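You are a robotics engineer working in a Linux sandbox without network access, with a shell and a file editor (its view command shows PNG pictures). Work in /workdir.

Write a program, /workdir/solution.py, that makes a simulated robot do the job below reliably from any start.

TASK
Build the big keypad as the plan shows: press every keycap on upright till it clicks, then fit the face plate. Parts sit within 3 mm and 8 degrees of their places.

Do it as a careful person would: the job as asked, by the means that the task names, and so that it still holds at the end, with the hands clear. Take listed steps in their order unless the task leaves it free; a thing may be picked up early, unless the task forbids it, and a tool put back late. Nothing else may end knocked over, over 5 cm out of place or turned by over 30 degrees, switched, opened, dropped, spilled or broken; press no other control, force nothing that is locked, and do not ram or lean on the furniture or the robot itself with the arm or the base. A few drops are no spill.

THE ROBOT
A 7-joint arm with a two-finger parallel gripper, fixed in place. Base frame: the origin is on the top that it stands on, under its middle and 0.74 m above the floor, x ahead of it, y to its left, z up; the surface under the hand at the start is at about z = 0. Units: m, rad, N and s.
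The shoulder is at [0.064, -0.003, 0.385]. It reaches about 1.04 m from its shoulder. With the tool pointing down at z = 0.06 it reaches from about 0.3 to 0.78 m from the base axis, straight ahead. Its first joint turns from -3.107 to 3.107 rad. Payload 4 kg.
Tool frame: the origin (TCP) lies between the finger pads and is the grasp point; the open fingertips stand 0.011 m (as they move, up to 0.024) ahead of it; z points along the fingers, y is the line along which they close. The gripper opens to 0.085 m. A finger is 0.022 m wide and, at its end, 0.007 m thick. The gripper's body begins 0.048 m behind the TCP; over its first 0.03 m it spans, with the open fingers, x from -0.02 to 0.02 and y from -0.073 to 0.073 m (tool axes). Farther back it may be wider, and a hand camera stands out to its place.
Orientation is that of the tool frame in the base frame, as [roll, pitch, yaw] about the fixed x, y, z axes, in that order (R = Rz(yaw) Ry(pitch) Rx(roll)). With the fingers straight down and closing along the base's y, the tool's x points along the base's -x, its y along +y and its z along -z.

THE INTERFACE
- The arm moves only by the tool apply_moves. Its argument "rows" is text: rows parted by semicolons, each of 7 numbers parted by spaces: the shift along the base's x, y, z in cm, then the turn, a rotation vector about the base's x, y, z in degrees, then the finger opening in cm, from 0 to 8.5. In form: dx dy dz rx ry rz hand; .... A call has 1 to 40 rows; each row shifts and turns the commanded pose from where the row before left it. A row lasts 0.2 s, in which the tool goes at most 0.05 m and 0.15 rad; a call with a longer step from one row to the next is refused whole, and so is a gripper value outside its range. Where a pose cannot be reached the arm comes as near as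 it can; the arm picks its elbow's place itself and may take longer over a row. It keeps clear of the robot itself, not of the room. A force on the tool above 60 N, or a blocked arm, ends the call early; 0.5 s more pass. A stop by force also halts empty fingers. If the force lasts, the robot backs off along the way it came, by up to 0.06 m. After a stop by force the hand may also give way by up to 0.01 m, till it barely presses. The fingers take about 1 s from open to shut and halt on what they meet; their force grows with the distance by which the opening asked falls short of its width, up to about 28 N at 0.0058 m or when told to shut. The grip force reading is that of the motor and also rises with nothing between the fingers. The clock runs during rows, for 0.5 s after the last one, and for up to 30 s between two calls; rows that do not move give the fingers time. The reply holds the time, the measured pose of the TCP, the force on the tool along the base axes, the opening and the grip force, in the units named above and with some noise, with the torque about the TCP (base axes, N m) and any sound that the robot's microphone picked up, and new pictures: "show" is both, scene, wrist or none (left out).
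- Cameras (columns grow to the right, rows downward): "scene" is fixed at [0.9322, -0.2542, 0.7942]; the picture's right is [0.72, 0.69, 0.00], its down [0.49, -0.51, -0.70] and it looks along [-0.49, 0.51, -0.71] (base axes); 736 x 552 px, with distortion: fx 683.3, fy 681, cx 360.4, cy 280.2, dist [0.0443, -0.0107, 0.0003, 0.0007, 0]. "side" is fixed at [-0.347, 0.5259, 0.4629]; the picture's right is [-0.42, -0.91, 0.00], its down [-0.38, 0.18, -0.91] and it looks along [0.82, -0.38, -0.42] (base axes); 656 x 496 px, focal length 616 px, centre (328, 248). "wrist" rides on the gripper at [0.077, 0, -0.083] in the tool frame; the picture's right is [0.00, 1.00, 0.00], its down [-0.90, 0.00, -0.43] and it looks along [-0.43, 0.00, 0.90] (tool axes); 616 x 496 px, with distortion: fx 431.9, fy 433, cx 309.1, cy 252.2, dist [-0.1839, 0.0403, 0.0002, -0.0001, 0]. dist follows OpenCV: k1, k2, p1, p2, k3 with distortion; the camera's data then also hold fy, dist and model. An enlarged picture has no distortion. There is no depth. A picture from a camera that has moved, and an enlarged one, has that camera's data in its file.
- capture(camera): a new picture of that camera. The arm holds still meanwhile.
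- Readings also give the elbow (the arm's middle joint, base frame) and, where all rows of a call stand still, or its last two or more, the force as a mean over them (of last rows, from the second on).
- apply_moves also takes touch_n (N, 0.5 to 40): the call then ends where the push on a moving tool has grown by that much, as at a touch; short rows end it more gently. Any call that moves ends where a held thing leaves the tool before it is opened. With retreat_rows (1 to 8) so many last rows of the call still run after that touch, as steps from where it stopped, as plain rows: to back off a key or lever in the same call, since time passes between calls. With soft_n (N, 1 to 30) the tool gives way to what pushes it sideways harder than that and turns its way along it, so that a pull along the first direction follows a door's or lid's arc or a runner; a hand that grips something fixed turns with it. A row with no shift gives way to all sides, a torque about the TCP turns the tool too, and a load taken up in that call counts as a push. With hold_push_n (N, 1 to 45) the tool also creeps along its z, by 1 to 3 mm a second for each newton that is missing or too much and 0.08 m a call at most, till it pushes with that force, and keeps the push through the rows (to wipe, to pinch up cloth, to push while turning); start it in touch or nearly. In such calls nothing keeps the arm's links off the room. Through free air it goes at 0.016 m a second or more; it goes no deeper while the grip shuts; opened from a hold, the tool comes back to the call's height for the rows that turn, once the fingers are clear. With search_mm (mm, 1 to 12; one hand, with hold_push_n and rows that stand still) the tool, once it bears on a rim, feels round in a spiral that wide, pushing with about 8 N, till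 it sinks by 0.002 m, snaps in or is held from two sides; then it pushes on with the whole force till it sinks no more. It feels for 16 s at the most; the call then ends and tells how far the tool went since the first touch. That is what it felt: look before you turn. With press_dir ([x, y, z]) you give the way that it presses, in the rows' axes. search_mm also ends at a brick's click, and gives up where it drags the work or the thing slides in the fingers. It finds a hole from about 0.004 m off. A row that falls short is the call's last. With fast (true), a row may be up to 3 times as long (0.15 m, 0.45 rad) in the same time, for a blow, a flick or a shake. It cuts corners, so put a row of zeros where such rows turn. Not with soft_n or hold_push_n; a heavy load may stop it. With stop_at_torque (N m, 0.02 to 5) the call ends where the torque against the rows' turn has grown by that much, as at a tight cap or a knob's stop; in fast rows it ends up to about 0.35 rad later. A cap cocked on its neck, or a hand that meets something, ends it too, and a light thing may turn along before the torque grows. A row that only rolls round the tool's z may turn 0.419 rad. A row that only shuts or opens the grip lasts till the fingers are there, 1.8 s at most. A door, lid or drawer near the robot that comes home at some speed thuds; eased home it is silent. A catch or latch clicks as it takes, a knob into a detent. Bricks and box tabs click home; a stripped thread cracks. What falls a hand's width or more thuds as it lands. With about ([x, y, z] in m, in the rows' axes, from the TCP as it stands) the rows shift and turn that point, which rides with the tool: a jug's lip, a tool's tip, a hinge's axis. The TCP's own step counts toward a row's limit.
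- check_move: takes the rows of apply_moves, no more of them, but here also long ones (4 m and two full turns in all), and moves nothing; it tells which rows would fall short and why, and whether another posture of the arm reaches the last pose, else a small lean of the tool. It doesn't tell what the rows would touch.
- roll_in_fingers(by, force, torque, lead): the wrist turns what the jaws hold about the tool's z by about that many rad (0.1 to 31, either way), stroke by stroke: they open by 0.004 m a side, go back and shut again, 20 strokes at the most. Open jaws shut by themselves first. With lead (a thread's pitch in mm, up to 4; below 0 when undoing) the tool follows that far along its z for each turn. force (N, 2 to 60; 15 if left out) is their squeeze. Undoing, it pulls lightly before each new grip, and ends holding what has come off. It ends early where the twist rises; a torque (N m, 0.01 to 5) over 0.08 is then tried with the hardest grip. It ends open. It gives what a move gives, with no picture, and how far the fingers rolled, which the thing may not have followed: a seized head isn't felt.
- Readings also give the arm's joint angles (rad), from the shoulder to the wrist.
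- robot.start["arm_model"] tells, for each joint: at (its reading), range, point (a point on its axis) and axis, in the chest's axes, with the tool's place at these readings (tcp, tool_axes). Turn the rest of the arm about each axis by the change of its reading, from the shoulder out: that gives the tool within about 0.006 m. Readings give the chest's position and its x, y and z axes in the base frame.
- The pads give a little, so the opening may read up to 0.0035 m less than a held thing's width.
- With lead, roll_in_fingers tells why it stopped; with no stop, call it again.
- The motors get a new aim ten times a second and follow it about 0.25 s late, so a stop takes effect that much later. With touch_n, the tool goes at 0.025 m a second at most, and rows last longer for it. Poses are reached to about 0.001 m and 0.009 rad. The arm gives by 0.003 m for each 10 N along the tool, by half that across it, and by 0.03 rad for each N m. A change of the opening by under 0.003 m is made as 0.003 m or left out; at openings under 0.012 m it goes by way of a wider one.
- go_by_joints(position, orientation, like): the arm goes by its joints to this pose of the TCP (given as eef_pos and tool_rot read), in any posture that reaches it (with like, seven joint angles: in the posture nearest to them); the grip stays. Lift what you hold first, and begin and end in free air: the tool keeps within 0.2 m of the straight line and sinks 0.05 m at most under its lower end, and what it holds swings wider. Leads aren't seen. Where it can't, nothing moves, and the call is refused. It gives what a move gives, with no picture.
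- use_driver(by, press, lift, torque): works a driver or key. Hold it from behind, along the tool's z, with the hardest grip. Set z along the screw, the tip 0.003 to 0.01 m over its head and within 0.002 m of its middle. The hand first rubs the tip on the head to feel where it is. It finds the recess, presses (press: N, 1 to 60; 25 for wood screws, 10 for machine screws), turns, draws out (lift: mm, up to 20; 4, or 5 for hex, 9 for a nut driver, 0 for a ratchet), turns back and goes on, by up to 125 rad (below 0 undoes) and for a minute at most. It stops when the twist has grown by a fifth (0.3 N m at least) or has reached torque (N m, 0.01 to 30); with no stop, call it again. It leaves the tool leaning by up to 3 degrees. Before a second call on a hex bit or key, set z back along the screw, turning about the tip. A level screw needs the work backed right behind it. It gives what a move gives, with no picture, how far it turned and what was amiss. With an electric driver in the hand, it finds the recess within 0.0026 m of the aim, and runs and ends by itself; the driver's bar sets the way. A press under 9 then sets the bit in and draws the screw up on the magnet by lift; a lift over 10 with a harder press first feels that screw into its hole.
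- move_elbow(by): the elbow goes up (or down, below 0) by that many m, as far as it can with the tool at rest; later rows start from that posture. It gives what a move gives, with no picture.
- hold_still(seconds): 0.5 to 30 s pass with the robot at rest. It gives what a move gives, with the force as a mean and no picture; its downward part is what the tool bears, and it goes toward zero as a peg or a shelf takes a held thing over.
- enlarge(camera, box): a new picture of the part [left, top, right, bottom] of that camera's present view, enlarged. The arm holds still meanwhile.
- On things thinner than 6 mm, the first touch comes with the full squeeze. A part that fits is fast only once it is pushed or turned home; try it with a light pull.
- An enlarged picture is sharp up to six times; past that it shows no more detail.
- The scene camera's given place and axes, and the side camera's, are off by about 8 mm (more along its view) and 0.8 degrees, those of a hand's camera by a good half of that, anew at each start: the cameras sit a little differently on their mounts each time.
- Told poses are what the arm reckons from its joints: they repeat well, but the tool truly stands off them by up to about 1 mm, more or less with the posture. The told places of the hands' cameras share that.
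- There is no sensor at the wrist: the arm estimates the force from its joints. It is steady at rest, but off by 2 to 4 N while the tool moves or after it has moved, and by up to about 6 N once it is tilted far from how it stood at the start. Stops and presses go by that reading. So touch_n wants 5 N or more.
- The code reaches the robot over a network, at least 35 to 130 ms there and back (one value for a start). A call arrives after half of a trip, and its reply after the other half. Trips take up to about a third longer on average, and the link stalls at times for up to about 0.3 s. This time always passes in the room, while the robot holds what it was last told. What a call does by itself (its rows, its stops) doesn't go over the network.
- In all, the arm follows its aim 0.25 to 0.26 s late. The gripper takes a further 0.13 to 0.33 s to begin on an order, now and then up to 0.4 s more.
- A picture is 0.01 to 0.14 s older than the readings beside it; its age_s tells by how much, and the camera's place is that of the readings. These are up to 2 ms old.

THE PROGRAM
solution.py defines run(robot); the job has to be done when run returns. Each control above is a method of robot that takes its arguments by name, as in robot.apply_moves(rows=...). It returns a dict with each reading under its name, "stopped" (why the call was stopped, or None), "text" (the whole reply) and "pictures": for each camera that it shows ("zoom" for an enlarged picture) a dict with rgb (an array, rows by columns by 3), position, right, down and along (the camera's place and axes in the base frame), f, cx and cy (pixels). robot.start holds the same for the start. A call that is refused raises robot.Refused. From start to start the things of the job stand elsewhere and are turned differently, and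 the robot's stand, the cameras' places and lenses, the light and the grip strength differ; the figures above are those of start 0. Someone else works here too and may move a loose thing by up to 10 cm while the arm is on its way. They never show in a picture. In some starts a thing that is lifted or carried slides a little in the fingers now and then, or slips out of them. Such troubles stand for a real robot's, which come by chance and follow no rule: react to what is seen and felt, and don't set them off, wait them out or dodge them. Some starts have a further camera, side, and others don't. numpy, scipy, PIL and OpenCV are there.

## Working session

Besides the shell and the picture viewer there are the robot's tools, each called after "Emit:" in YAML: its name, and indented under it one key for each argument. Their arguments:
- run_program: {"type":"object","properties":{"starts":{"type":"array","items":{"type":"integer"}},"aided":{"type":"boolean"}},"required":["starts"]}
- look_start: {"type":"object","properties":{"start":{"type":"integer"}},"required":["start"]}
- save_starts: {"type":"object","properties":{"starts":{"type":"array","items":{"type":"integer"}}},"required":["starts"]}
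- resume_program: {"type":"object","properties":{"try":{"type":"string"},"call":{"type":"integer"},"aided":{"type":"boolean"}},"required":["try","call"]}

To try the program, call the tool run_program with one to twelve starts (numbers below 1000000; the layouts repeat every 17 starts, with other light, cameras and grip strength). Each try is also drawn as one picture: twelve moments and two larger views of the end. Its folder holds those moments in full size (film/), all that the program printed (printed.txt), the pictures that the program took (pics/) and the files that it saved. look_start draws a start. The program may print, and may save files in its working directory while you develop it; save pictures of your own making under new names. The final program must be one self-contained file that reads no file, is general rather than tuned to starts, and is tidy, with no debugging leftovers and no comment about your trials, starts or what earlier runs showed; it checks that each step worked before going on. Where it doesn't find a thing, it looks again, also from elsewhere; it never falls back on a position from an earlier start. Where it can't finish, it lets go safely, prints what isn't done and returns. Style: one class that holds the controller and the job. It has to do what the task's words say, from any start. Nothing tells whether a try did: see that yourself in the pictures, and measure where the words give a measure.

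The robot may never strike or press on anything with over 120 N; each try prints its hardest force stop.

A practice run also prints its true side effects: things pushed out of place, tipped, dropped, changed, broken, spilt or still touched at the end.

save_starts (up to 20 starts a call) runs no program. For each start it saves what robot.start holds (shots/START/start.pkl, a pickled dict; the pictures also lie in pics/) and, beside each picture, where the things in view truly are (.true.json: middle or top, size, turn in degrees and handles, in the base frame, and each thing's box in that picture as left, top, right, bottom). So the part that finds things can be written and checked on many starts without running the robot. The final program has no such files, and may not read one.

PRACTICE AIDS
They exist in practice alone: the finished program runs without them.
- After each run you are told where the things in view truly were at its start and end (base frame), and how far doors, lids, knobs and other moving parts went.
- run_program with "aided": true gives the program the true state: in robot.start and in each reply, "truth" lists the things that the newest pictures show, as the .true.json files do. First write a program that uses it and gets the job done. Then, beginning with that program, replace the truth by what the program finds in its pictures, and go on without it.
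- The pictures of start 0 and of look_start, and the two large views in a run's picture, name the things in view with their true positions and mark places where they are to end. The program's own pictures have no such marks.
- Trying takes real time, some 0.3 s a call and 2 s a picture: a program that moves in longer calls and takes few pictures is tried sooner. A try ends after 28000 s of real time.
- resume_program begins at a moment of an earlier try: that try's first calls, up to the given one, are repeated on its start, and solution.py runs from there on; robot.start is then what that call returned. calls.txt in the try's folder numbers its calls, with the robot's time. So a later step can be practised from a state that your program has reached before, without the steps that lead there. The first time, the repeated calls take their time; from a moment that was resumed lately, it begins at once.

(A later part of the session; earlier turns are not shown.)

```bash
cd /workdir/dev; wc -l part1.py part2.py debug.py; cat mk.sh; cat part1.py
```

```text
  551 part1.py
  787 part2.py
   74 debug.py
 1412 total
cd /workdir/dev; cat part1.py part2.py > main.py; if [ "$1" = final ]; then cp main.py ../solution.py; else cat main.py debug.py | sed "s/^KEY_DROPS, PLATE_DROPS, STOP_AFTER = .*/KEY_DROPS, PLATE_DROPS, STOP_AFTER = ${1:-(), 0, False}/" > ../solution.py; fi; python3 -m py_compile ../solution.py
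"""Build the big keypad: press the twelve keycaps onto their stems, then fit the face plate.

Poses are 4 x 4 matrices and lengths are in metres. The board, the plate and a keycap each have
their origin in the middle of their upper face, with x to the right, y to the back (up the
legend) and z up. The hand's attitude is told by its heading (the side on which its camera
stands) and its lean (the fingers point that far towards the heading). The arm works with its
elbow swung out to the front of the bench, to stay under the shelves.
"""
from functools import lru_cache
from itertools import accumulate, chain, product
from types import SimpleNamespace

import cv2
import numpy as np
from scipy import ndimage
from scipy.optimize import least_squares
from scipy.spatial.transform import Rotation

# The plan, back row first, and the pen strokes of the legends (tenths of a millimetre).
PLAN = (("1", "2", "3", "Cancel"), ("4", "5", "6", "Clear"), ("7", "8", "9", "Confirm"))
UNDERLINE = "-69,-102 69,-99"
LEGENDS = {
    "1": "-30,49 37,100 28,5 27,-55",
    "2": "-2,104 48,103 68,78 55,37 -46,-33 47,-51",
    "3": "-39,95 6,113 35,89 31,49 -4,39 41,15 37,-27 2,-49 -43,-28",
    "4": "-27,104 -36,67 -33,4 23,5 | 23,55 30,-55",
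    "5": "38,88 -21,92 -22,36 25,32 44,0 33,-28 -2,-47 -32,-23",
    "6": "27,80 1,47 -25,-20 -16,-45 23,-48 42,-10 30,12 -10,21",
    "7": "-25,89 34,70 13,2 10,-52 | -7,30 46,27",
    "8": "6,21 -35,74 -18,99 32,98 43,66 -41,-11 -28,-58 23,-52 43,-24 8,29",
    "9": "45,23 -2,25 -10,67 14,94 66,94 34,-67",
    "Cancel": "-77,41 -106,40 -114,13 -102,-12 -79,-8 | -35,-5 -57,-4 -54,24 -34,28 -34,-8 | "
              "-16,-14 -14,22 7,19 9,-14 | 55,28 31,22 31,-6 56,-7 | "
              "77,0 90,12 67,15 69,-17 90,-13 | 105,50 104,-18 120,-14",
    "Clear": "-56,52 -92,52 -109,17 -97,-17 -63,-13 | -48,60 -41,-21 -16,-10 | "
             "-19,-1 15,19 -2,34 -19,16 -6,-22 20,-9 | 61,-29 35,-26 38,8 60,11 63,-32 | "
             "92,-27 91,7 113,11",
    "Confirm": "-85,36 -110,35 -119,11 -110,-11 -86,-6 | -64,28 -73,4 -60,-9 -46,7 -55,29 | "
               "-37,-5 -38,23 -18,19 -17,-5 | 5,-4 4,37 16,40 | -2,21 12,21 | 29,32 28,-4 | "
               "49,-11 43,21 61,24 | 79,-6 80,26 99,24 100,-6 | 101,21 121,24 123,-9",
}

# The parts. Rectangles are (x, y, half width, half depth); heights on the board count from its
# green circuit board.
SEATS = {name: (0.042 * (column - 1.5), 0.022 - 0.042 * row)
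         for row, names in enumerate(PLAN) for column, name in enumerate(names)}
KEY_FACE, KEY_HEIGHT, TRAY_FLOOR = (0, 0, 0.014, 0.014), 0.015, 0.004
BOARD_WOOD, BOARD_HEIGHT = (0, 0, 0.105, 0.092), 0.0285
CIRCUIT, CIRCUIT_THICKNESS = (0, -0.02, 0.083, 0.062), 0.0016
DOWELS = list(product((-0.093, 0.093), (-0.08, 0.08)))
STEM_TOP, SEATED_TOP, POST_TOP, DOWEL_TOP = 0.0135, 0.0215, 0.009, 0.0285
PLATE, PLATE_THICKNESS = (0, 0, 0.104, 0.09), 0.007
WINDOWS = [(x, y, 0.01525, 0.01525) for x, y in SEATS.values()]
DISPLAY, DISPLAY_HEIGHT = (0, 0.0625, 0.045, 0.013), 0.02

# The hand: boxes (least and greatest corner, tool axes) of one finger, from its pad outwards,
# and of what lies behind the fingers.
FINGERTIP, PAD_HALF_WIDTH = 0.0235, 0.011
FINGER_BOXES = (((-0.011, 0, 0.012), (0.011, 0.007, FINGERTIP)), ((-0.012, 0, -0.015), (0.012, 0.013, 0.012)))
BODY_BOXES = (((-0.02, 0, -0.08), (0.02, 0.062, -0.015)), ((-0.04, 0, -0.2), (0.04, 0.045, -0.08)),
              ((0.04, 0, -0.11), (0.1, 0.025, -0.068)))
WIDE_OPEN, KEY_OPENING, SEAT_OPENING, DISPLAY_OPENING = 0.085, 0.038, 0.034, 0.042

# The shelves overhang the bench from this far behind the board's middle, this high above it.
SHELF_FRONT, SHELF_HEIGHT, ARM_ROOM = 0.05, 0.65, 0.09

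CARRY_HEIGHT = DOWEL_TOP + 0.012  # of a carried thing's underside, above the circuit board
TOUCH, FIRM_TOUCH, PUSHES = 6, 11, (28, 37, 45)
FINE = 0.00025  # the grain at which a legend is looked at closely
ALL_AXES, LEVEL_AXES, FLAT_AXES = [0, 1, 2, 3, 4, 5], [0, 1, 2, 5], [0, 1, 5]

# Where to look for the parts, in the board's frame: beside it first, then all around.
LOOKOUTS = ((-0.26, 0), (0.28, 0), (0.42, -0.06), (0.02, -0.1), (0.25, -0.2), (-0.2, -0.12),
            (-0.36, 0.08), (0.4, 0.08), (-0.12, 0.06), (0.12, 0.06), (0.05, -0.28))


# ---------------------------------------------------------------- poses

def shift(x=0.0, y=0.0, z=0.0):
    pose = np.eye(4)
    pose[:3, 3] = x, y, z
    return pose


def turn(x=0.0, y=0.0, z=0.0):
    """The pose of a rotation vector."""
    pose = np.eye(4)
    pose[:3, :3] = cv2.Rodrigues(np.array([x, y, z], float))[0]
    return pose


def nudge(pose, amounts, axes=ALL_AXES):
    """The pose, shifted along and turned about some of its own axes (0-2 shift, 3-5 turn)."""
    twist = np.zeros(6)
    twist[axes] = amounts
    return pose @ shift(*twist[:3]) @ turn(*twist[3:])


def apply(pose, points):
    return np.asarray(points, float) @ pose[:3, :3].T + pose[:3, 3]


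def inverse(pose):
    return np.linalg.inv(pose)


def wrap(angle):
    return (angle + np.pi) % (2 * np.pi) - np.pi


def yaw_of(pose):
    return np.arctan2(pose[1, 0], pose[0, 0])


def tilt_of(pose):
    return np.arccos(np.clip(pose[2, 2], -1, 1))


def levelled(pose, height=None):
    x, y, z = pose[:3, 3]
    return shift(x, y, z if height is None else height) @ turn(z=yaw_of(pose))


def difference(start, end):
    """The shift and the rotation vector, in the base's axes, that lead from start to end."""
    return end[:3, 3] - start[:3, 3], Rotation.from_matrix(end[:3, :3] @ start[:3, :3].T).as_rotvec()


def steps(poses, length, angle):
    """The poses with more put between them, so that no step is longer or turns more than given."""
    path = [poses[0]]
    for start, end in zip(poses, poses[1:]):
        move, rotation = difference(start, end)
        count = 1 + int(max(np.linalg.norm(move) / length, np.linalg.norm(rotation) / angle))
        for part in np.arange(1, count + 1) / count:
            path.append(shift(*(start[:3, 3] + part * move)) @ turn(*(part * rotation))
                        @ shift(*-start[:3, 3]) @ start)
    return path


def close_to(pose, other, distance, angle):
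    step, rotation = difference(pose, other)
    return np.linalg.norm(step) <= distance and np.linalg.norm(rotation) <= angle


def apart(pose, other):
    """The distance between two poses, seen from above."""
    return np.linalg.norm(pose[:2, 3] - other[:2, 3])


# ---------------------------------------------------------------- pictures

def make_view(picture, mount=None):
    """A picture with its camera; mount corrects the camera's told pose."""
    told = shift(*picture["position"])
    axes = np.column_stack([picture["right"], picture["down"], picture["along"]])
    told[:3, :3] = Rotation.from_matrix(axes).as_matrix()
    matrix = np.array([[picture["f"], 0, picture["cx"]],
                       [0, picture.get("fy", picture["f"]), picture["cy"]], [0, 0, 1]])
    rgb = np.asarray(picture["rgb"], np.float32)
    return SimpleNamespace(blurred={0: rgb}, size=np.array(rgb.shape[1::-1]), matrix=matrix,
                           dist=np.array(picture.get("dist", np.zeros(5)), float), told=told,
                           camera=told if mount is None else told @ mount)


def project(view, points):
    """The pixels of points; far outside the picture for those that the lens can't see."""
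    x, y, depth = np.moveaxis(apply(inverse(view.camera), points), -1, 0)
    x, y = x / np.maximum(depth, 1e-6), y / np.maximum(depth, 1e-6)
    k1, k2, p1, p2, k3 = view.dist
    r2 = x * x + y * y
    radial = 1 + r2 * (k1 + r2 * (k2 + r2 * k3))
    u = x * radial + 2 * p1 * x * y + p2 * (r2 + 2 * x * x)
    v = y * radial + p1 * (r2 + 2 * y * y) + 2 * p2 * x * y
    pixels = np.stack([u, v], -1) * np.diag(view.matrix)[:2] + view.matrix[:2, 2]
    return np.where((r2 < 2.0)[..., None], pixels, -1e4)


def in_picture(view, pixels, margin=1):
    return np.all((pixels >= margin) & (pixels <= view.size - 1 - margin), axis=-1)


def sample(view, points, step):
    """The colours at a 2-D array of points that lie step apart, and which of them are seen."""
    distance = np.linalg.norm(points.reshape(-1, 3).mean(0) - view.camera[:3, 3])
    pixels_per_step = view.matrix[0, 0] * step / distance
    blur = np.round(0.8 * pixels_per_step) / 2 if pixels_per_step > 1.3 else 0
    if blur not in view.blurred:
        view.blurred[blur] = cv2.GaussianBlur(view.blurred[0], (0, 0), blur)
    pixels = project(view, points).astype(np.float32)
    colours = cv2.remap(view.blurred[blur], pixels, None, cv2.INTER_LINEAR, borderMode=cv2.BORDER_REPLICATE)
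    return colours, in_picture(view, pixels)


def grid(half, step):
    """A square of points in the plane z = 0, in rows of equal y."""
    line = step * np.arange(-round(half / step), round(half / step) + 1)
    x, y = np.meshgrid(line, line)
    return np.stack([x, y, np.zeros_like(x)], -1)


def inside(points, rectangle):
    return np.all(np.abs(points[..., :2] - rectangle[:2]) <= rectangle[2:], axis=-1)


def meet_plane(eye, directions, height=0.0):
    return eye + directions * ((height - eye[2]) / directions[..., 2])[..., None]


def greenness(rgb):
    return rgb[..., 1] - rgb[..., 0]


def redness(rgb):
    return rgb[..., 0] - rgb[..., 1]


def blueness(rgb):
    return rgb[..., 2] - rgb[..., 0]


def brightness(rgb):
    return rgb[..., :2].max(-1)


def standardised(values):
    values = values - values.mean(-1, keepdims=True)
    return values / (np.linalg.norm(values, axis=-1, keepdims=True) + 1e-6)


# ---------------------------------------------------------------- outlines

def outline(rectangle, spacing, corner, hole=False):
    """Rows of a point on a rectangle's edge and the direction that leads off the material."""
    x, y, half_x, half_y = rectangle
    sign = -1 if hole else 1
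    rows = []
    for side in (-1, 1):
        rows += [(x + along, y + side * half_y, 0, 0, side * sign, 0)
                 for along in np.linspace(corner - half_x, half_x - corner, int(2 * half_x / spacing))]
        rows += [(x + side * half_x, y + along, 0, side * sign, 0, 0)
                 for along in np.linspace(corner - half_y, half_y - corner, int(2 * half_y / spacing))]
    return np.array(rows)


def trace_edges(view, pose, edges, quality, reach):
    """Find, within reach of each edge point, where the quality of the colour falls off most."""
    points, normals = edges[:, :3], edges[:, 3:]
    step = max(reach / 12, 0.00006)
    offsets = step * np.arange(-18, 19)
    across = points[:, None] + normals[:, None] * offsets[:, None]
    along = np.cross(normals, (0, 0, 1))[:, None] * 0.0004
    colours, seen = sample(view, apply(pose, np.vstack([across - along, across, across + along])), step)
    profile = quality(colours).reshape(3, len(points), -1).mean(0)
    fall = -ndimage.gaussian_filter1d(profile, 2.0, order=1, axis=1)
    rows, best = np.arange(len(points)), 6 + fall[:, 6:-6].argmax(1)
    before, peak, after = (fall[rows, best + k] for k in (-1, 0, 1))
    offset = offsets[best] + step * np.clip((before - after) / (2 * (before - 2 * peak + after) - 1e-9), -1, 1)
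    good = seen.reshape(3, len(points), -1).all((0, 2)) & (peak >= np.maximum(before, after))
    good &= peak > max(0.2 * np.percentile(peak, 80), 0.3)
    found = apply(inverse(view.camera) @ pose, points + normals * offset[:, None])
    return SimpleNamespace(edges=edges[good], sights=found[good])


def trace_outlines(view, pose, outlines, reach):
    """One trace of several pairs of edges and the quality of colour that ends at them."""
    traces = [trace_edges(view, pose, edges, quality, reach) for edges, quality in outlines]
    return SimpleNamespace(edges=np.vstack([trace.edges for trace in traces]),
                           sights=np.vstack([trace.sights for trace in traces]))


def edge_errors(trace, camera, pose):
    """How far the traced edges lie from where a thing at this pose has them."""
    relative = inverse(pose) @ camera
    found = meet_plane(relative[:3, 3], trace.sights @ relative[:3, :3].T, trace.edges[:, 2])
    return np.sum((found - trace.edges[:, :3]) * trace.edges[:, 3:], axis=1)


def robust_fit(errors, count):
    """The parameters, from zero on, that make most of the errors small beside 1."""
    return least_squares(errors, np.zeros(count), loss="cauchy", x_scale="jac", max_nfev=25, ftol=1e-5).x


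def fit_outlines(view, pose, outlines, axes, reaches):
    """Refine a pose by its edges; also gives the edge points that bear it out."""
    for reach in reaches:
        trace = trace_outlines(view, pose, outlines, reach)
        if len(trace.edges) < 12:
            break

        def errors(amounts):
            misses = edge_errors(trace, view.camera, nudge(pose, amounts, axes))
            return np.r_[misses / (reach / 6), amounts / 0.02]

        pose = nudge(pose, robust_fit(errors, len(axes)), axes)
    return pose, trace.edges[np.abs(edge_errors(trace, view.camera, pose)) < 0.0005]


def match_pattern(view, centre, half, quality, pattern):
    """The level pose, within half of the centre, at which a pattern of colour fits best."""
    step = 0.003
    points = apply(shift(*centre), grid(half + 0.14, step))
    colours, seen = sample(view, points, step)
    image = np.where(seen, quality(colours) / (colours.mean(-1) + 20), 0).astype(np.float32)
    image = np.where(seen, image - np.median(image[seen]), 0) if seen.any() else image
    patch = grid(0.14, step)
    best_score, best_pose = -np.inf, None
    for yaw in np.radians(np.arange(0, 360, 4)):
        template = pattern(apply(turn(z=-yaw), patch)).astype(np.float32)
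        scores = cv2.matchTemplate(image, template - template.mean(), cv2.TM_CCORR)
        _, score, _, (column, row) = cv2.minMaxLoc(scores)
        if score > best_score:
            middle = points[row + len(patch) // 2, column + len(patch) // 2]
            best_score, best_pose = score, shift(*middle) @ turn(z=yaw)
    return best_pose


# ---------------------------------------------------------------- the board and the plate

def board_pattern(points, seated=()):
    """How green the board is, with some keycaps on it."""
    green = inside(points, CIRCUIT)
    for name in seated:
        green &= ~inside(points - (*SEATS[name], 0), KEY_FACE)
    return np.where(green, 1.0, np.where(inside(points, BOARD_WOOD), -1.0, 0.0))


def facing(edges, eye):
    """How far an eye stands before the sides under some edges."""
    return np.sum((eye - edges[:, :3]) * edges[:, 3:], axis=1)


def board_outlines(view, board, seated=()):
    """The edges at which the camera sees the circuit board, the wood and the seated keycaps end."""
    eye = (inverse(board) @ view.camera)[:3, 3]

    def unhidden(edges):
        for name, depth in product(seated, (0, KEY_HEIGHT / 2, KEY_HEIGHT)):
            crossings = meet_plane(eye, edges[:, :3] - eye, SEATED_TOP - depth)
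            edges = edges[~inside(crossings, (*SEATS[name], 0.017, 0.017))]
        return edges

    circuit, wood = outline(CIRCUIT, 0.004, 0.008), outline(BOARD_WOOD, 0.005, 0.03)
    circuit[facing(circuit, eye) > 0, 2] = wood[:, 2] = -CIRCUIT_THICKNESS
    outlines = [(unhidden(circuit), greenness), (unhidden(wood[facing(wood, eye) < 0]), redness)]
    for name in seated:
        face = outline(KEY_FACE, 0.005, 0.004) + (*SEATS[name], SEATED_TOP, 0, 0, 0)
        outlines.append((face[facing(face, eye) < 0], brightness))
    return [(edges, quality) for edges, quality in outlines if len(edges)]


def fit_board(view, board, reaches, axes, seated):
    """Refine the board's pose; None unless enough of its long and short edges bear it out."""
    board, confirmed = fit_outlines(view, board, board_outlines(view, board, seated), axes, reaches)
    counts = np.abs(confirmed[:, 3:5]).sum(0)
    return board if counts.min() >= 8 and np.sum(confirmed[:, 2] <= 0) >= 25 else None


def see_board(view, centre, half, seated=()):
    """The pose of the board, if the picture shows it within half of the centre."""
    board = match_pattern(view, centre, half, greenness, lambda points: board_pattern(points, seated))
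    return fit_board(view, board, (0.008, 0.005, 0.003, 0.0015), LEVEL_AXES, seated)


def plate_pattern(points):
    cut_out = np.any([inside(points, rectangle) for rectangle in WINDOWS + [DISPLAY]], axis=0)
    return inside(points, PLATE) & ~cut_out


def fit_plate(view, plate, least_share, with_windows=True):
    """Refine the plate's pose; None unless a share of its edges in the picture bears it out."""
    edges = [outline(PLATE, 0.005, 0.006)]
    if with_windows:
        edges.append(np.vstack([outline(window, 0.006, 0.004, hole=True) for window in WINDOWS]))
    plate, confirmed = fit_outlines(view, plate, [(part, blueness) for part in edges], ALL_AXES,
                                    (0.005, 0.004, 0.0025, 0.0012))
    shown = in_picture(view, project(view, apply(plate, np.vstack(edges)[:, :3]))).sum()
    return plate if len(confirmed) > max(least_share * shown, 70) else None


def see_plate(view, centre, half):
    """The pose of the face plate, if the picture shows it within half of the centre.

    The rim alone has the last word, as keycaps may hide the edges of the windows.
    """
    plate = fit_plate(view, match_pattern(view, centre, half, blueness, plate_pattern), 0.4)
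    by_rim = None if plate is None else fit_plate(view, plate, 0.7, with_windows=False)
    return plate if by_rim is None else by_rim


# ---------------------------------------------------------------- the keycaps

@lru_cache(maxsize=None)
def legend_image(name, blur):
    """A legend's ink in pixels of a tenth of a millimetre, 160 of them to each side of the middle."""
    image = np.zeros((321, 321), np.uint8)
    for strokes, width in ((LEGENDS[name], 19 if name.isdigit() else 7), (UNDERLINE, 12)):
        for stroke in strokes.split("|"):
            corners = np.array([pair.split(",") for pair in stroke.split()], np.int32)
            cv2.polylines(image, [corners + 160], False, 255, width)
    return cv2.GaussianBlur(image.astype(np.float32), (0, 0), blur * 1e4)


def read_image(image, points, step):
    """The values at points of an image that was taken on a grid."""
    middle = len(image) // 2
    return ndimage.map_coordinates(image, [points[..., 1] / step + middle, points[..., 0] / step + middle],
                                   output=float, order=1, mode="nearest")


def ink_image(view, plane, half, step=FINE, blur=0.0004):
    """How much darker than their surroundings thin lines on a plane are; shadows leave it alone."""
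    colours = sample(view, apply(plane, grid(half, step)), step)[0]
    light = cv2.GaussianBlur(colours[..., :2].mean(-1), (0, 0), 0.6)
    size = 2 * int(np.ceil(0.002 / step)) + 1
    paper = cv2.morphologyEx(light, cv2.MORPH_CLOSE, cv2.getStructuringElement(cv2.MORPH_ELLIPSE, (size, size)))
    return cv2.GaussianBlur((paper - light) / (paper + 10), (0, 0), blur / step)


def card_coloured(colours):
    """Where a picture is tan, orange, yellow or leaf green, or so bright that it is washed out."""
    red, green, blue = np.moveaxis(colours + 1, -1, 0)
    tinted = (blue < 0.88 * brightness(colours)) & (blue < 0.92 * red) & (green > 0.3 * red)
    return tinted | (brightness(colours) > 170)


def face_points(step):
    points = grid(0.0135, step).reshape(-1, 3)
    return points[np.linalg.norm(points, axis=1) <= 0.0132]


@lru_cache(maxsize=None)
def legend_bank(step):
    """Yaws all the way round, and the ink on a face for each legend at each of them."""
    yaws = np.radians(np.arange(0, 360, 10))
    inks = [read_image(legend_image(name, 0.001), apply(turn(z=-yaw), face_points(step)), 1e-4)
            for name, yaw in product(LEGENDS, yaws)]
    return yaws, standardised(np.array(inks, np.float32))


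def align_ink(view, pose, axes, points, wanted, trace=None):
    """Refine a face's pose till the ink at its points is as wanted; also gives the likeness."""
    ink, eye = ink_image(view, pose, 0.02), (inverse(pose) @ view.camera)[:3, 3]
    wanted = standardised(wanted)

    def mismatch(amounts):
        sights = apply(nudge(np.eye(4), amounts, axes), points) - eye
        return standardised(read_image(ink, meet_plane(eye, sights), FINE)) - wanted

    def errors(amounts):
        misses = edge_errors(trace, view.camera, nudge(pose, amounts, axes)) if trace else np.zeros(0)
        return np.r_[mismatch(amounts) * 20, misses / 0.00015, amounts / np.array([0.02] * 3 + [0.3] * 3)[axes]]

    amounts = robust_fit(errors, len(axes))
    return nudge(pose, amounts, axes), 1 - np.sum(mismatch(amounts) ** 2) / 2


def fit_key(view, name, pose, axes, edge_reach=None):
    """Refine a keycap's pose by its legend, and by its edges if asked.

    Also gives a score: by how much the legend matches better than a wrong one might.
    Edges over a side that faces the camera are left out, as the layers of card there mimic them.
    """
    eye = (inverse(pose) @ view.camera)[:3, 3]
    blur = round(np.hypot(0.0005, 0.7 * np.linalg.norm(eye) / view.matrix[0, 0]), 4)
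    points, edges = face_points(0.0007), outline(KEY_FACE, 0.0015, 0.003)
    trace = edge_reach and trace_edges(view, pose, edges[facing(edges, eye) < 0.05 * eye[2]], brightness, edge_reach)
    pose, likeness = align_ink(view, pose, axes, points, read_image(legend_image(name, blur), points, 1e-4), trace)
    return pose, likeness - (0.89 if name.isdigit() else 0.8)


def outline_share(view, pose, tolerance):
    """The share of a keycap's outline along which its bright face is seen to end."""
    edges = outline(KEY_FACE, 0.002, 0.003)
    trace = trace_edges(view, pose, edges, brightness, 0.004)
    return np.sum(np.abs(edge_errors(trace, view.camera, pose)) < tolerance) / len(edges)


def see_keys(view, plane, half):
    """The keycaps whose faces lie about in a plane, within half of its origin, likeliest first."""
    step = 0.00125
    points = grid(half + 0.015, step)
    colours, seen = sample(view, apply(plane, points), step)
    ink = ink_image(view, plane, half + 0.015, step, 0.0006)
    card = cv2.blur(card_coloured(colours).astype(np.float32), (17, 17))
    whole = ndimage.minimum_filter(seen, 23, mode="constant")
    rows, columns = np.nonzero(whole & (card > 0.75) & (cv2.blur(ink, (15, 15)) > 0.012))
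    yaws, bank = legend_bank(step)
    across, up = np.rint(face_points(step)[:, :2] / step).astype(int).T

    def likeness(row, column):
        return standardised(ink[row[..., None] + up, column[..., None] + across]) @ bank.T

    scores = np.zeros_like(ink)
    for first in range(0, len(rows), 4000):
        chunk = rows[first:first + 4000], columns[first:first + 4000]
        scores[chunk] = likeness(*chunk).max(1)
    keys = []
    for row, column in np.argwhere((scores > 0.55) & (scores == ndimage.maximum_filter(scores, 9))):
        table = likeness(row, column).reshape(len(LEGENDS), len(yaws))
        for index in np.argsort(-table.max(1))[:3]:
            name = list(LEGENDS)[index]
            pose = plane @ shift(*points[row, column]) @ turn(z=yaws[table[index].argmax()])
            if outline_share(view, pose, 0.002) > 0.4:
                pose, score = fit_key(view, name, pose, LEVEL_AXES)
                if score > 0 and outline_share(view, pose, 0.001) > 0.45:
                    keys.append(SimpleNamespace(name=name, pose=pose, score=score))
    return distinct(keys)


def distinct(keys):
    """Of readings that share a name or a place, the likeliest."""
    kept = []
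    for key in sorted(keys, key=lambda key: -key.score):
        if all(key.name != other.name and apart(key.pose, other.pose) > 0.018 for other in kept):
            kept.append(key)
    return kept


def measure_key(view, name, expected, axes):
    """The exact pose of a keycap that a close picture shows near the expected one, or None."""
    for pitch in (0, 0.3, -0.3, 0.6, -0.6):
        for axis in [axis for axis in axes if axis in (3, 4)] or [3]:
            keys = [key for key in see_keys(view, nudge(expected, [pitch], [axis]), 0.016) if key.name == name]
            if keys:
                pose = fit_key(view, name, keys[0].pose, axes)[0]
                pose = fit_key(view, name, pose, axes, edge_reach=0.001)[0]
                return fit_key(view, name, pose, axes, edge_reach=0.0005)[0]
    return None


def follow_held_key(view, key, expected, across):
    """The pose of a held keycap, by the ink seen on it before, or None.

    It may have slid between the pads, and swivelled about its axis across them.
    """
    points = grid(0.0125, 0.0005).reshape(-1, 3)
    points = points[read_image(legend_image(key.name, 0.0008), points, 1e-4) > 25]
    wanted = read_image(key.ink, points, FINE)
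    fits = []
    for swivel in (0, 0.2, -0.2, 0.4, -0.4, 0.6, -0.6):
        pose = nudge(expected, [swivel], [3 + across])
        scores = cv2.matchTemplate(ink_image(view, pose, 0.027), key.ink, cv2.TM_CCOEFF_NORMED)
        pose = nudge(pose, FINE * (np.array(cv2.minMaxLoc(scores)[3]) - len(scores) // 2), [0, 1])
        for _ in range(3):
            pose, likeness = align_ink(view, pose, LEVEL_AXES + [3 + across], points, wanted)
        fits.append((likeness, pose))
        if likeness > 0.95:
            break
    likeness, pose = max(fits, key=lambda fit: fit[0])
    return pose if likeness > 0.85 else None
```

```bash
cd /workdir/dev; sed -n 1,420p part2.py
```

```text
# ---------------------------------------------------------------- the arm

def arm_model(start):
    """The joints and the tool at some joint angles, in the base frame."""
    model, chest = start["arm_model"], shift(*start["chest position"])
    chest[:3, :3] = np.transpose(start["chest axes"])
    tool = shift(*model["tcp"])
    tool[:3, :3] = np.transpose(model["tool_axes"])
    return SimpleNamespace(joints=np.array(model["at"]), limits=np.array(model["range"]), tool=chest @ tool,
                           points=apply(chest, model["point"]), axes=np.array(model["axis"]) @ chest[:3, :3].T)


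def posture_at(arm, joints):
    """Where the tool, the shoulder, the elbow and the wrist are, and how the joints move the tool."""
    links = np.tile(np.eye(4), (len(joints), 1, 1))
    links[:, :3, :3] = Rotation.from_rotvec(arm.axes * (joints - arm.joints)[:, None]).as_matrix()
    links[:, :3, 3] = arm.points - np.einsum("nij,nj->ni", links[:, :3, :3], arm.points)
    frames = np.array(list(accumulate(links, np.matmul)))
    points = np.einsum("nij,nj->ni", frames[:, :3, :3], arm.points) + frames[:, :3, 3]
    axes = np.einsum("nij,nj->ni", frames[:, :3, :3], arm.axes)
    tool = frames[-1] @ arm.tool
    line = (points[5] - points[1]) / np.linalg.norm(points[5] - points[1])
    return SimpleNamespace(joints=joints, tool=tool, shoulder=points[1], elbow=points[3], wrist=points[5],
                           line=line, jacobian=np.vstack([np.cross(axes, tool[:3, 3] - points).T, axes.T]))


def swivel_of(posture):
    """How far the elbow is turned to the right, round the line from the shoulder to the wrist."""
    right, upper_arm = np.cross(posture.line, (0, 0, 1)), posture.elbow - posture.shoulder
    return np.arctan2(upper_arm @ right, upper_arm @ np.cross(right, posture.line))


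def follow(arm, posture, poses, swivel=0.0):
    """The postures in which the arm passes poses: it moves its joints as little as it can.

    With swivel, the elbow also turns by that much at each pose.
    """
    for pose in poses:
        free = np.linalg.svd(posture.jacobian)[2][-1] if swivel else np.zeros(len(posture.joints))
        extra = swivel and free * swivel / (posture.line @ posture.jacobian[3:, :3] @ free[:3])
        for change in (extra, 0.0):
            change += np.linalg.pinv(posture.jacobian) @ np.concatenate(difference(posture.tool, pose))
            posture = posture_at(arm, posture.joints + np.clip(change, -0.6, 0.6))
        yield posture


def swing_elbow(arm, posture, angle):
    """The postures through which the elbow swings by an angle while the tool is at rest."""
    count = int(np.ceil(abs(angle) / 0.1))
    return [posture, *follow(arm, posture, [posture.tool] * count, angle / max(count, 1))]


# ---------------------------------------------------------------- the hand

def attitude(heading, lean, roll=0.0):
    return turn(z=heading) @ turn(y=-lean) @ turn(x=np.pi + roll)


def angles_of(tool):
    heading, pitch, roll = Rotation.from_matrix((tool @ turn(x=np.pi))[:3, :3]).as_euler("ZYX")
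    return heading, -pitch, roll


def pinch(heading, lean, depth):
    """The tool's pose, in a face's frame, that centres the pads on its sides, depth below it."""
    tool = attitude(heading, lean)
    across, along = np.meshgrid(np.linspace(-PAD_HALF_WIDTH, PAD_HALF_WIDTH, 23),
                                np.linspace(FINGERTIP - 0.037, FINGERTIP, 38))
    pad = apply(tool, np.stack([across, np.zeros_like(across), along], -1)).reshape(-1, 3)
    drop = -depth - pad[:, 2].min()
    x, y, _ = pad[pad[:, 2] + drop <= 0].mean(0)
    return shift(-x, -y, drop) @ tool


def way_out(grasp):
    """Two poses from a grasp on: straight up past the neighbours, then back along the fingers."""
    raised = shift(z=0.018) @ grasp
    return [raised, raised @ shift(z=-0.045)]


def fingertip_height(tool):
    return apply(tool, [(side * PAD_HALF_WIDTH, 0, FINGERTIP) for side in (-1, 1)])[:, 2].min()


def clearance(tool, opening, obstacles):
    """The least distance of the hand from some points; below zero where they are inside it."""
    points = apply(inverse(tool), obstacles)
    points[:, 1] = np.abs(points[:, 1])
    boxes = np.concatenate([np.array(FINGER_BOXES) + (0, opening / 2, 0), BODY_BOXES])
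    boxes[len(FINGER_BOXES):, 0, 1] = -boxes[len(FINGER_BOXES):, 1, 1]
    outside = np.maximum(boxes[:, :1] - points, points - boxes[:, 1:])
    return (np.linalg.norm(np.maximum(outside, 0), axis=-1) + np.minimum(outside.max(-1), 0)).min()


def walls(pose, rectangle, bottom, top):
    """Points on the sides of a block."""
    rim = outline(rectangle, 0.003, 0)[:, :3]
    return apply(pose, np.vstack([rim + (0, 0, z) for z in np.arange(top, bottom, -0.004)]))


class KeypadBuilder:
    """Drives the arm, and builds the keypad with it."""

    def __init__(self, robot):
        self.robot = robot
        self.clicked = False
        self.note(robot.start)
        self.opening = WIDE_OPEN
        self.arm = arm_model(robot.start)
        joints = np.vstack([self.arm.points, self.arm.tool[:3, 3]])
        self.shoulder = np.r_[joints[0, :2], joints[1, 2]]
        self.upper_arm, self.forearm, self.hand_length = np.linalg.norm(np.diff(joints[1::2], axis=0), axis=1)
        self.lens = make_view(robot.start["pictures"]["wrist"])
        self.camera_on_tool = inverse(self.tool) @ self.lens.told
        self.mount = np.eye(4)  # corrects the told pose of the hand's camera
        self.bench = None  # the board's pose as first seen, which tells where the shelves are
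        self.stance = None  # a posture from which the arm gets everywhere
        self.board = None
        self.plate = None
        self.keys = {}  # the loose keycaps whose places are known
        self.last_seen = None  # where a keycap went missing
        self.seated = set()
        self.failed_grasps = []

    # ------------------------------------------------------------ moving

    def note(self, reply):
        """Take in the readings of a reply; tells whether the call ran to its end."""
        self.reading = reply
        self.tool = shift(*reply["eef_pos"])
        self.tool[:3, :3] = Rotation.from_euler("xyz", reply["tool_rot"]).as_matrix()
        self.clicked |= any(word in str(reply.get("heard")) for word in ("snap", "click"))
        return not reply.get("stopped")

    def command(self, control, **arguments):
        """Move the arm by one of the robot's controls; tells whether the call ran to its end."""
        try:
            return self.note(control(**arguments))
        except self.robot.Refused:
            return False

    def rows(self, path):
        numbers = [[*(100 * move), *np.degrees(rotation), 100 * self.opening]
                   for move, rotation in map(difference, path, path[1:])]
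        return ";".join(" ".join(f"{number:.4f}" for number in row) for row in numbers)

    def move(self, poses, step=0.047, **options):
        """Go straight from pose to pose; tells whether the arm got through unstopped."""
        path = steps([self.tool, *poses], step, 0.145)
        return all(self.command(self.robot.apply_moves, rows=self.rows(path[first:first + 41]), **options)
                   for first in range(0, len(path) - 1, 40))

    def lift(self, height):
        return self.move([shift(z=height) @ self.tool], step=0.015)

    def touch_down(self, target, force=TOUCH, step=0.004):
        """Sink to a pose, or till the hand meets something twice at the same height and eases off."""
        for _ in range(5):
            height = self.tool[2, 3]
            if self.move([target], step=step, touch_n=force):
                return
            if height - self.tool[2, 3] < 0.001:
                break
        self.lift(0.0006)

    def settle(self, target):
        """Take out what the arm is left short of a pose; tells whether it is about there."""
        for _ in range(2):
            if close_to(self.tool, target, 0.001, 0.012) or not self.move([target, target]):
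                break
        return close_to(self.tool, target, 0.003, 0.03)

    def set_opening(self, opening):
        self.opening = opening
        self.move([self.tool])

    def holding(self):
        return self.opening == 0 and self.reading["gripper_width"] > 0.003

    def holds(self, width):
        return self.holding() and width - 0.004 < self.reading["gripper_width"] < width + 0.002

    def push_down(self, force, **options):
        """Press straight down with a force for a moment."""
        self.command(self.robot.apply_moves, rows=self.rows([self.tool] * 6), hold_push_n=force,
                     press_dir=[0, 0, -1], **options)

    def azimuth(self, point):
        return np.arctan2(point[1] - self.shoulder[1], point[0] - self.shoulder[0])

    def wrist_of(self, tool):
        return apply(tool, (0, 0, -self.hand_length))

    def twist_of(self, tool):
        """About how far the last joint is from the middle of its range."""
        return wrap(angles_of(tool)[0] - self.azimuth(self.wrist_of(tool)) - 0.5 * self.elbow_side())

    def reachable(self, tool):
        """Whether the wrist is neither too near the shoulder nor too far from it."""
        span = np.linalg.norm(self.wrist_of(tool) - self.shoulder)
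        return 0.265 < span < self.upper_arm + self.forearm - 0.012

    def elbow_side(self):
        """1 if the front of the bench lies to the right of the arm, else -1."""
        return np.sign(np.cross(self.bench[:3, 3] - self.shoulder, self.bench[:3, 1])[2])

    def posture(self):
        return posture_at(self.arm, np.array(self.reading["joint angles"]))

    def room(self, posture):
        """The margins of a posture: elbow swung out, over the table, off the shelves and the stops."""
        _, y, z = apply(inverse(self.bench), np.linspace(posture.elbow, posture.wrist, 9)).T
        shelves = np.hypot(np.maximum(SHELF_FRONT - y, 0), np.maximum(SHELF_HEIGHT - z, 0)).min()
        stops = np.minimum(posture.joints - self.arm.limits[:, 0], self.arm.limits[:, 1] - posture.joints)
        swivel = self.elbow_side() * swivel_of(posture) - np.interp(posture.joints[3], (2.0, 2.25), (0.35, 0.7))
        return np.r_[swivel, z[0] - 0.22, shelves - ARM_ROOM, stops - 0.04]

    def route(self, end, height, long_way, timing):
        """Poses that swing round the shoulder to the end, no lower than height on the way.

        The hand turns the short or the long way round, within the part of the way that timing names.
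        """
        def polar(tool):
            heading, lean, roll = angles_of(tool)
            x, y, z = tool[:3, 3]
            azimuth = self.azimuth((x, y))
            radius = np.linalg.norm((x, y) - self.shoulder[:2])
            return np.array([azimuth, radius, max(z, height), heading - azimuth, lean, roll])

        if apart(self.tool, end) < 0.01 and close_to(self.tool, end, 0.1, 0.15):
            return [end]
        first = polar(self.tool)
        change = wrap(polar(end) - first)
        change[3] -= long_way * 2 * np.pi * np.sign(change[3])
        count = 2 + int(max(apart(self.tool, end) / 0.038, np.abs(change[3:]).max() / 0.27))
        poses = []
        for part in np.linspace(0, 1, min(count, 24)):
            parts = np.repeat([part, np.interp(part, timing, (0, 1))], 3)
            azimuth, radius, z, twist, lean, roll = first + change * parts
            x, y = self.shoulder[:2] + radius * np.array([np.cos(azimuth), np.sin(azimuth)])
            poses.append(shift(x, y, z) @ attitude(azimuth + twist, lean, roll))
        return poses + [end]

    def plan_travel(self, end, height, then):
        """By how much the elbow has to rise first, and the routes on which the arm then has room."""
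        if not all(map(self.reachable, [end, *then])):
            return 0, []
        posture = self.posture()
        least = np.minimum(self.room(posture), 0) - 0.002
        swings = (0, 0.3, -0.3, 0.6, -0.6, 0.9, -0.9, 1.2)
        if self.elbow_side() * swivel_of(posture) < 0.12:
            swings, least[0] = [0], -np.inf
        for long_way in (False, True):
            routes = [self.route(end, height, long_way, timing) for timing in ((0, 1), (0.5, 1), (0, 0.5))]
            paths = [steps([self.tool, *poses, *then], 0.06, 0.3) for poses in routes]
            for swing in swings:
                swung = swing_elbow(self.arm, posture, self.elbow_side() * swing)
                roomy = [poses for poses, path in zip(routes, paths)
                         if all(np.all(self.room(passed) >= least)
                                for passed in chain(swung, follow(self.arm, swung[-1], path)))]
                if roomy:
                    return swung[-1].elbow[2] - posture.elbow[2], roomy
        return 0, []

    def in_reach(self, poses):
        return "would fall short" not in self.robot.check_move(rows=self.rows([self.tool, *poses]))

    def travel(self, end, height=0.1, then=()):
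        """Bring the tool over the things on the table to a pose, if it can go on from there as told.

        The elbow doesn't always go as foreseen, so the way on is checked again on arrival.
        """
        arrived = False
        for _ in range(7):
            rise, routes = self.plan_travel(end, height, then)
            if rise:
                if not self.command(self.robot.move_elbow, by=float(rise)):
                    break
            elif arrived:
                return bool(routes)
            else:
                poses = next((poses for poses in routes if self.in_reach([*poses, *then])), None)
                arrived = poses is not None and self.move(poses + [end])
                if not arrived:
                    break
        return False

    def go_by_joints(self, tool, joints):
        orientation = Rotation.from_matrix(tool[:3, :3]).as_euler("xyz")
        self.command(self.robot.go_by_joints, position=tool[:3, 3].tolist(), orientation=orientation.tolist(),
                     like=joints.tolist())

    def take_up_stance(self):
        """Go to free air before the board, and swing the elbow out to the front of the bench."""
        point = apply(self.bench, (0, -0.17, 0.22))
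        stance = shift(*point) @ attitude(self.azimuth(point), 0)
        if self.travel(stance, 0.15):
            posture = self.posture()
            if self.elbow_side() * swivel_of(posture) < 0.5:
                swing = 0.7 * self.elbow_side() - swivel_of(posture)
                self.go_by_joints(stance, swing_elbow(self.arm, posture, swing)[-1].joints)
            self.stance = self.posture()
        elif self.stance is not None:
            self.move([shift(*(0.04 * np.sign(point - self.tool[:3, 3])[:2]), max(0.14 - self.tool[2, 3], 0))
                       @ self.tool])
            self.go_by_joints(self.stance.tool, self.stance.joints)

    # ------------------------------------------------------------ looking

    def picture(self):
        return make_view(self.robot.capture(camera="wrist")["pictures"]["wrist"], self.mount)

    def close_up(self, pose, half):
        """An enlarged picture of what lies within half of a pose."""
        self.lens.camera = self.tool @ self.camera_on_tool @ self.mount
        pixels = project(self.lens, apply(pose, grid(half, half).reshape(-1, 3)))
        corners = np.clip([pixels.min(0), pixels.max(0)], 0, self.lens.size).astype(int)
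        if np.any(corners[1] - corners[0] < 40):
            return self.picture()
        reply = self.robot.enlarge(camera="wrist", box=corners.ravel().tolist())
        return make_view(reply["pictures"]["zoom"], self.mount)

    def aim(self, point, distance, twist, lean):
        """The tool's pose at which the hand's camera has a point in the middle of its picture."""
        tool = attitude(self.azimuth(point) + twist, lean)
        return shift(*(point - apply(tool @ self.camera_on_tool, (0, 0, distance)))) @ tool

    def look_at(self, point, distance, twist=0.0, lean=0.44):
        """A picture of a point, from as near to the wished attitude as the arm can get, or None."""
        changes = sorted(product(np.arange(-1.2, 1.3, 0.4), np.arange(-0.6, 0.5, 0.15)),
                         key=lambda change: 0.4 * abs(change[0]) + abs(change[1]))
        poses = [self.aim(np.asarray(point), distance, twist + more_twist, lean + more_lean)
                 for more_twist, more_lean in changes]
        if not self.holding():
            self.opening = WIDE_OPEN
        if any(map(self.travel, list(filter(self.reachable, poses))[:5])):
            return self.picture()
        self.take_up_stance()
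        return None

    def board_guesses(self):
        """Poses at which the fixed cameras see something like the board, then some beside those."""
        for camera in ("scene", "side"):
            if camera in self.robot.start["pictures"]:
                view = make_view(self.robot.capture(camera=camera)["pictures"][camera])
                yield match_pattern(view, (*self.shoulder[:2], BOARD_HEIGHT), 0.7, greenness, board_pattern)
        for angle in (0.5, -1.0, -0.5):
            yield shift(*self.shoulder) @ turn(z=angle) @ shift(*-self.shoulder) @ self.bench

    def find_board(self):
        """Find the board, and learn from it how the hand's camera sits."""
        for self.bench in self.board_guesses():
            self.take_up_stance()
            view = self.look_at(self.bench[:3, 3], 0.3)
            board = view and see_board(view, self.bench[:3, 3], 0.2)
            if board is not None:
                if not close_to(board, self.bench, 0.15, 0.6):
                    self.bench = board
                if self.calibrate(board):
                    return True
        return False

    def calibrate(self, board):
        """Fit the board's pose and the camera's mount to views from all round; tells whether they agree."""
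        middle = apply(board, (*CIRCUIT[:2], 0))
        views, boards = [], []
        for twist, lean in ((0, 0.5), (0, -0.2), (-1.5, 0.15), (0, 0.15), (1.5, 0.15)):
            view = self.look_at(middle, 0.22, twist, lean)
            seen = view and see_board(view, board[:3, 3], 0.06)
            if seen is not None:
                views.append(view)
                boards.append(seen)
        if len(views) < 3:
            return False
        traces = [trace_outlines(view, seen, board_outlines(view, seen), 0.0015)
                  for view, seen in zip(views, boards)]

        def errors(amounts):
            mount, pose = nudge(self.mount, amounts[:6]), nudge(boards[0], amounts[6:], LEVEL_AXES)
            return np.concatenate([edge_errors(trace, view.told @ mount, pose)
                                   for view, trace in zip(views, traces)])

        amounts = least_squares(errors, np.zeros(10), loss="soft_l1", f_scale=0.0004, x_scale=0.001).x
        if np.median(np.abs(errors(amounts))) > 0.0006:
            return False
        self.mount, self.board = nudge(self.mount, amounts[:6]), nudge(boards[0], amounts[6:], LEVEL_AXES)
        return True

    def track_board(self, view):
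        """Correct the board's pose by a picture; tells whether the board is seen about where it was."""
        board = fit_board(view, self.board, (0.005, 0.003, 0.0015), FLAT_AXES, self.seated)
        if board is not None:
            self.board = board
        return board is not None

    def find_board_again(self):
        """Look at the whole board from above and note where it is now; tells whether it was seen."""
        for distance, twist in ((0.26, 0.0), (0.34, 0.8), (0.34, -0.8)):
            view = self.look_at(apply(self.board, (*CIRCUIT[:2], 0)), distance, twist)
            if view and self.track_board(view):
                return True
            board = view and see_board(view, self.board[:3, 3], 0.16, self.seated)
            if board is not None:
                self.board = levelled(board, self.board[2, 3])
                return self.track_board(view)
        return False

    def table_height(self):
        return self.board[2, 3] - BOARD_HEIGHT

    def seat(self, name):
        return self.board @ shift(*SEATS[name], SEATED_TOP)

    def note_keys(self, keys):
        """Add readings to the stock of loose keycaps, unless better ones gainsay them."""
        known = [key for key in self.keys.values() if all(key.name != new.name for new in keys)
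                 or any(key.name == new.name and apart(key.pose, new.pose) < 0.005 for new in keys)]
        self.keys = {key.name: key for key in distinct(known + keys) if key.name not in self.seated}
```

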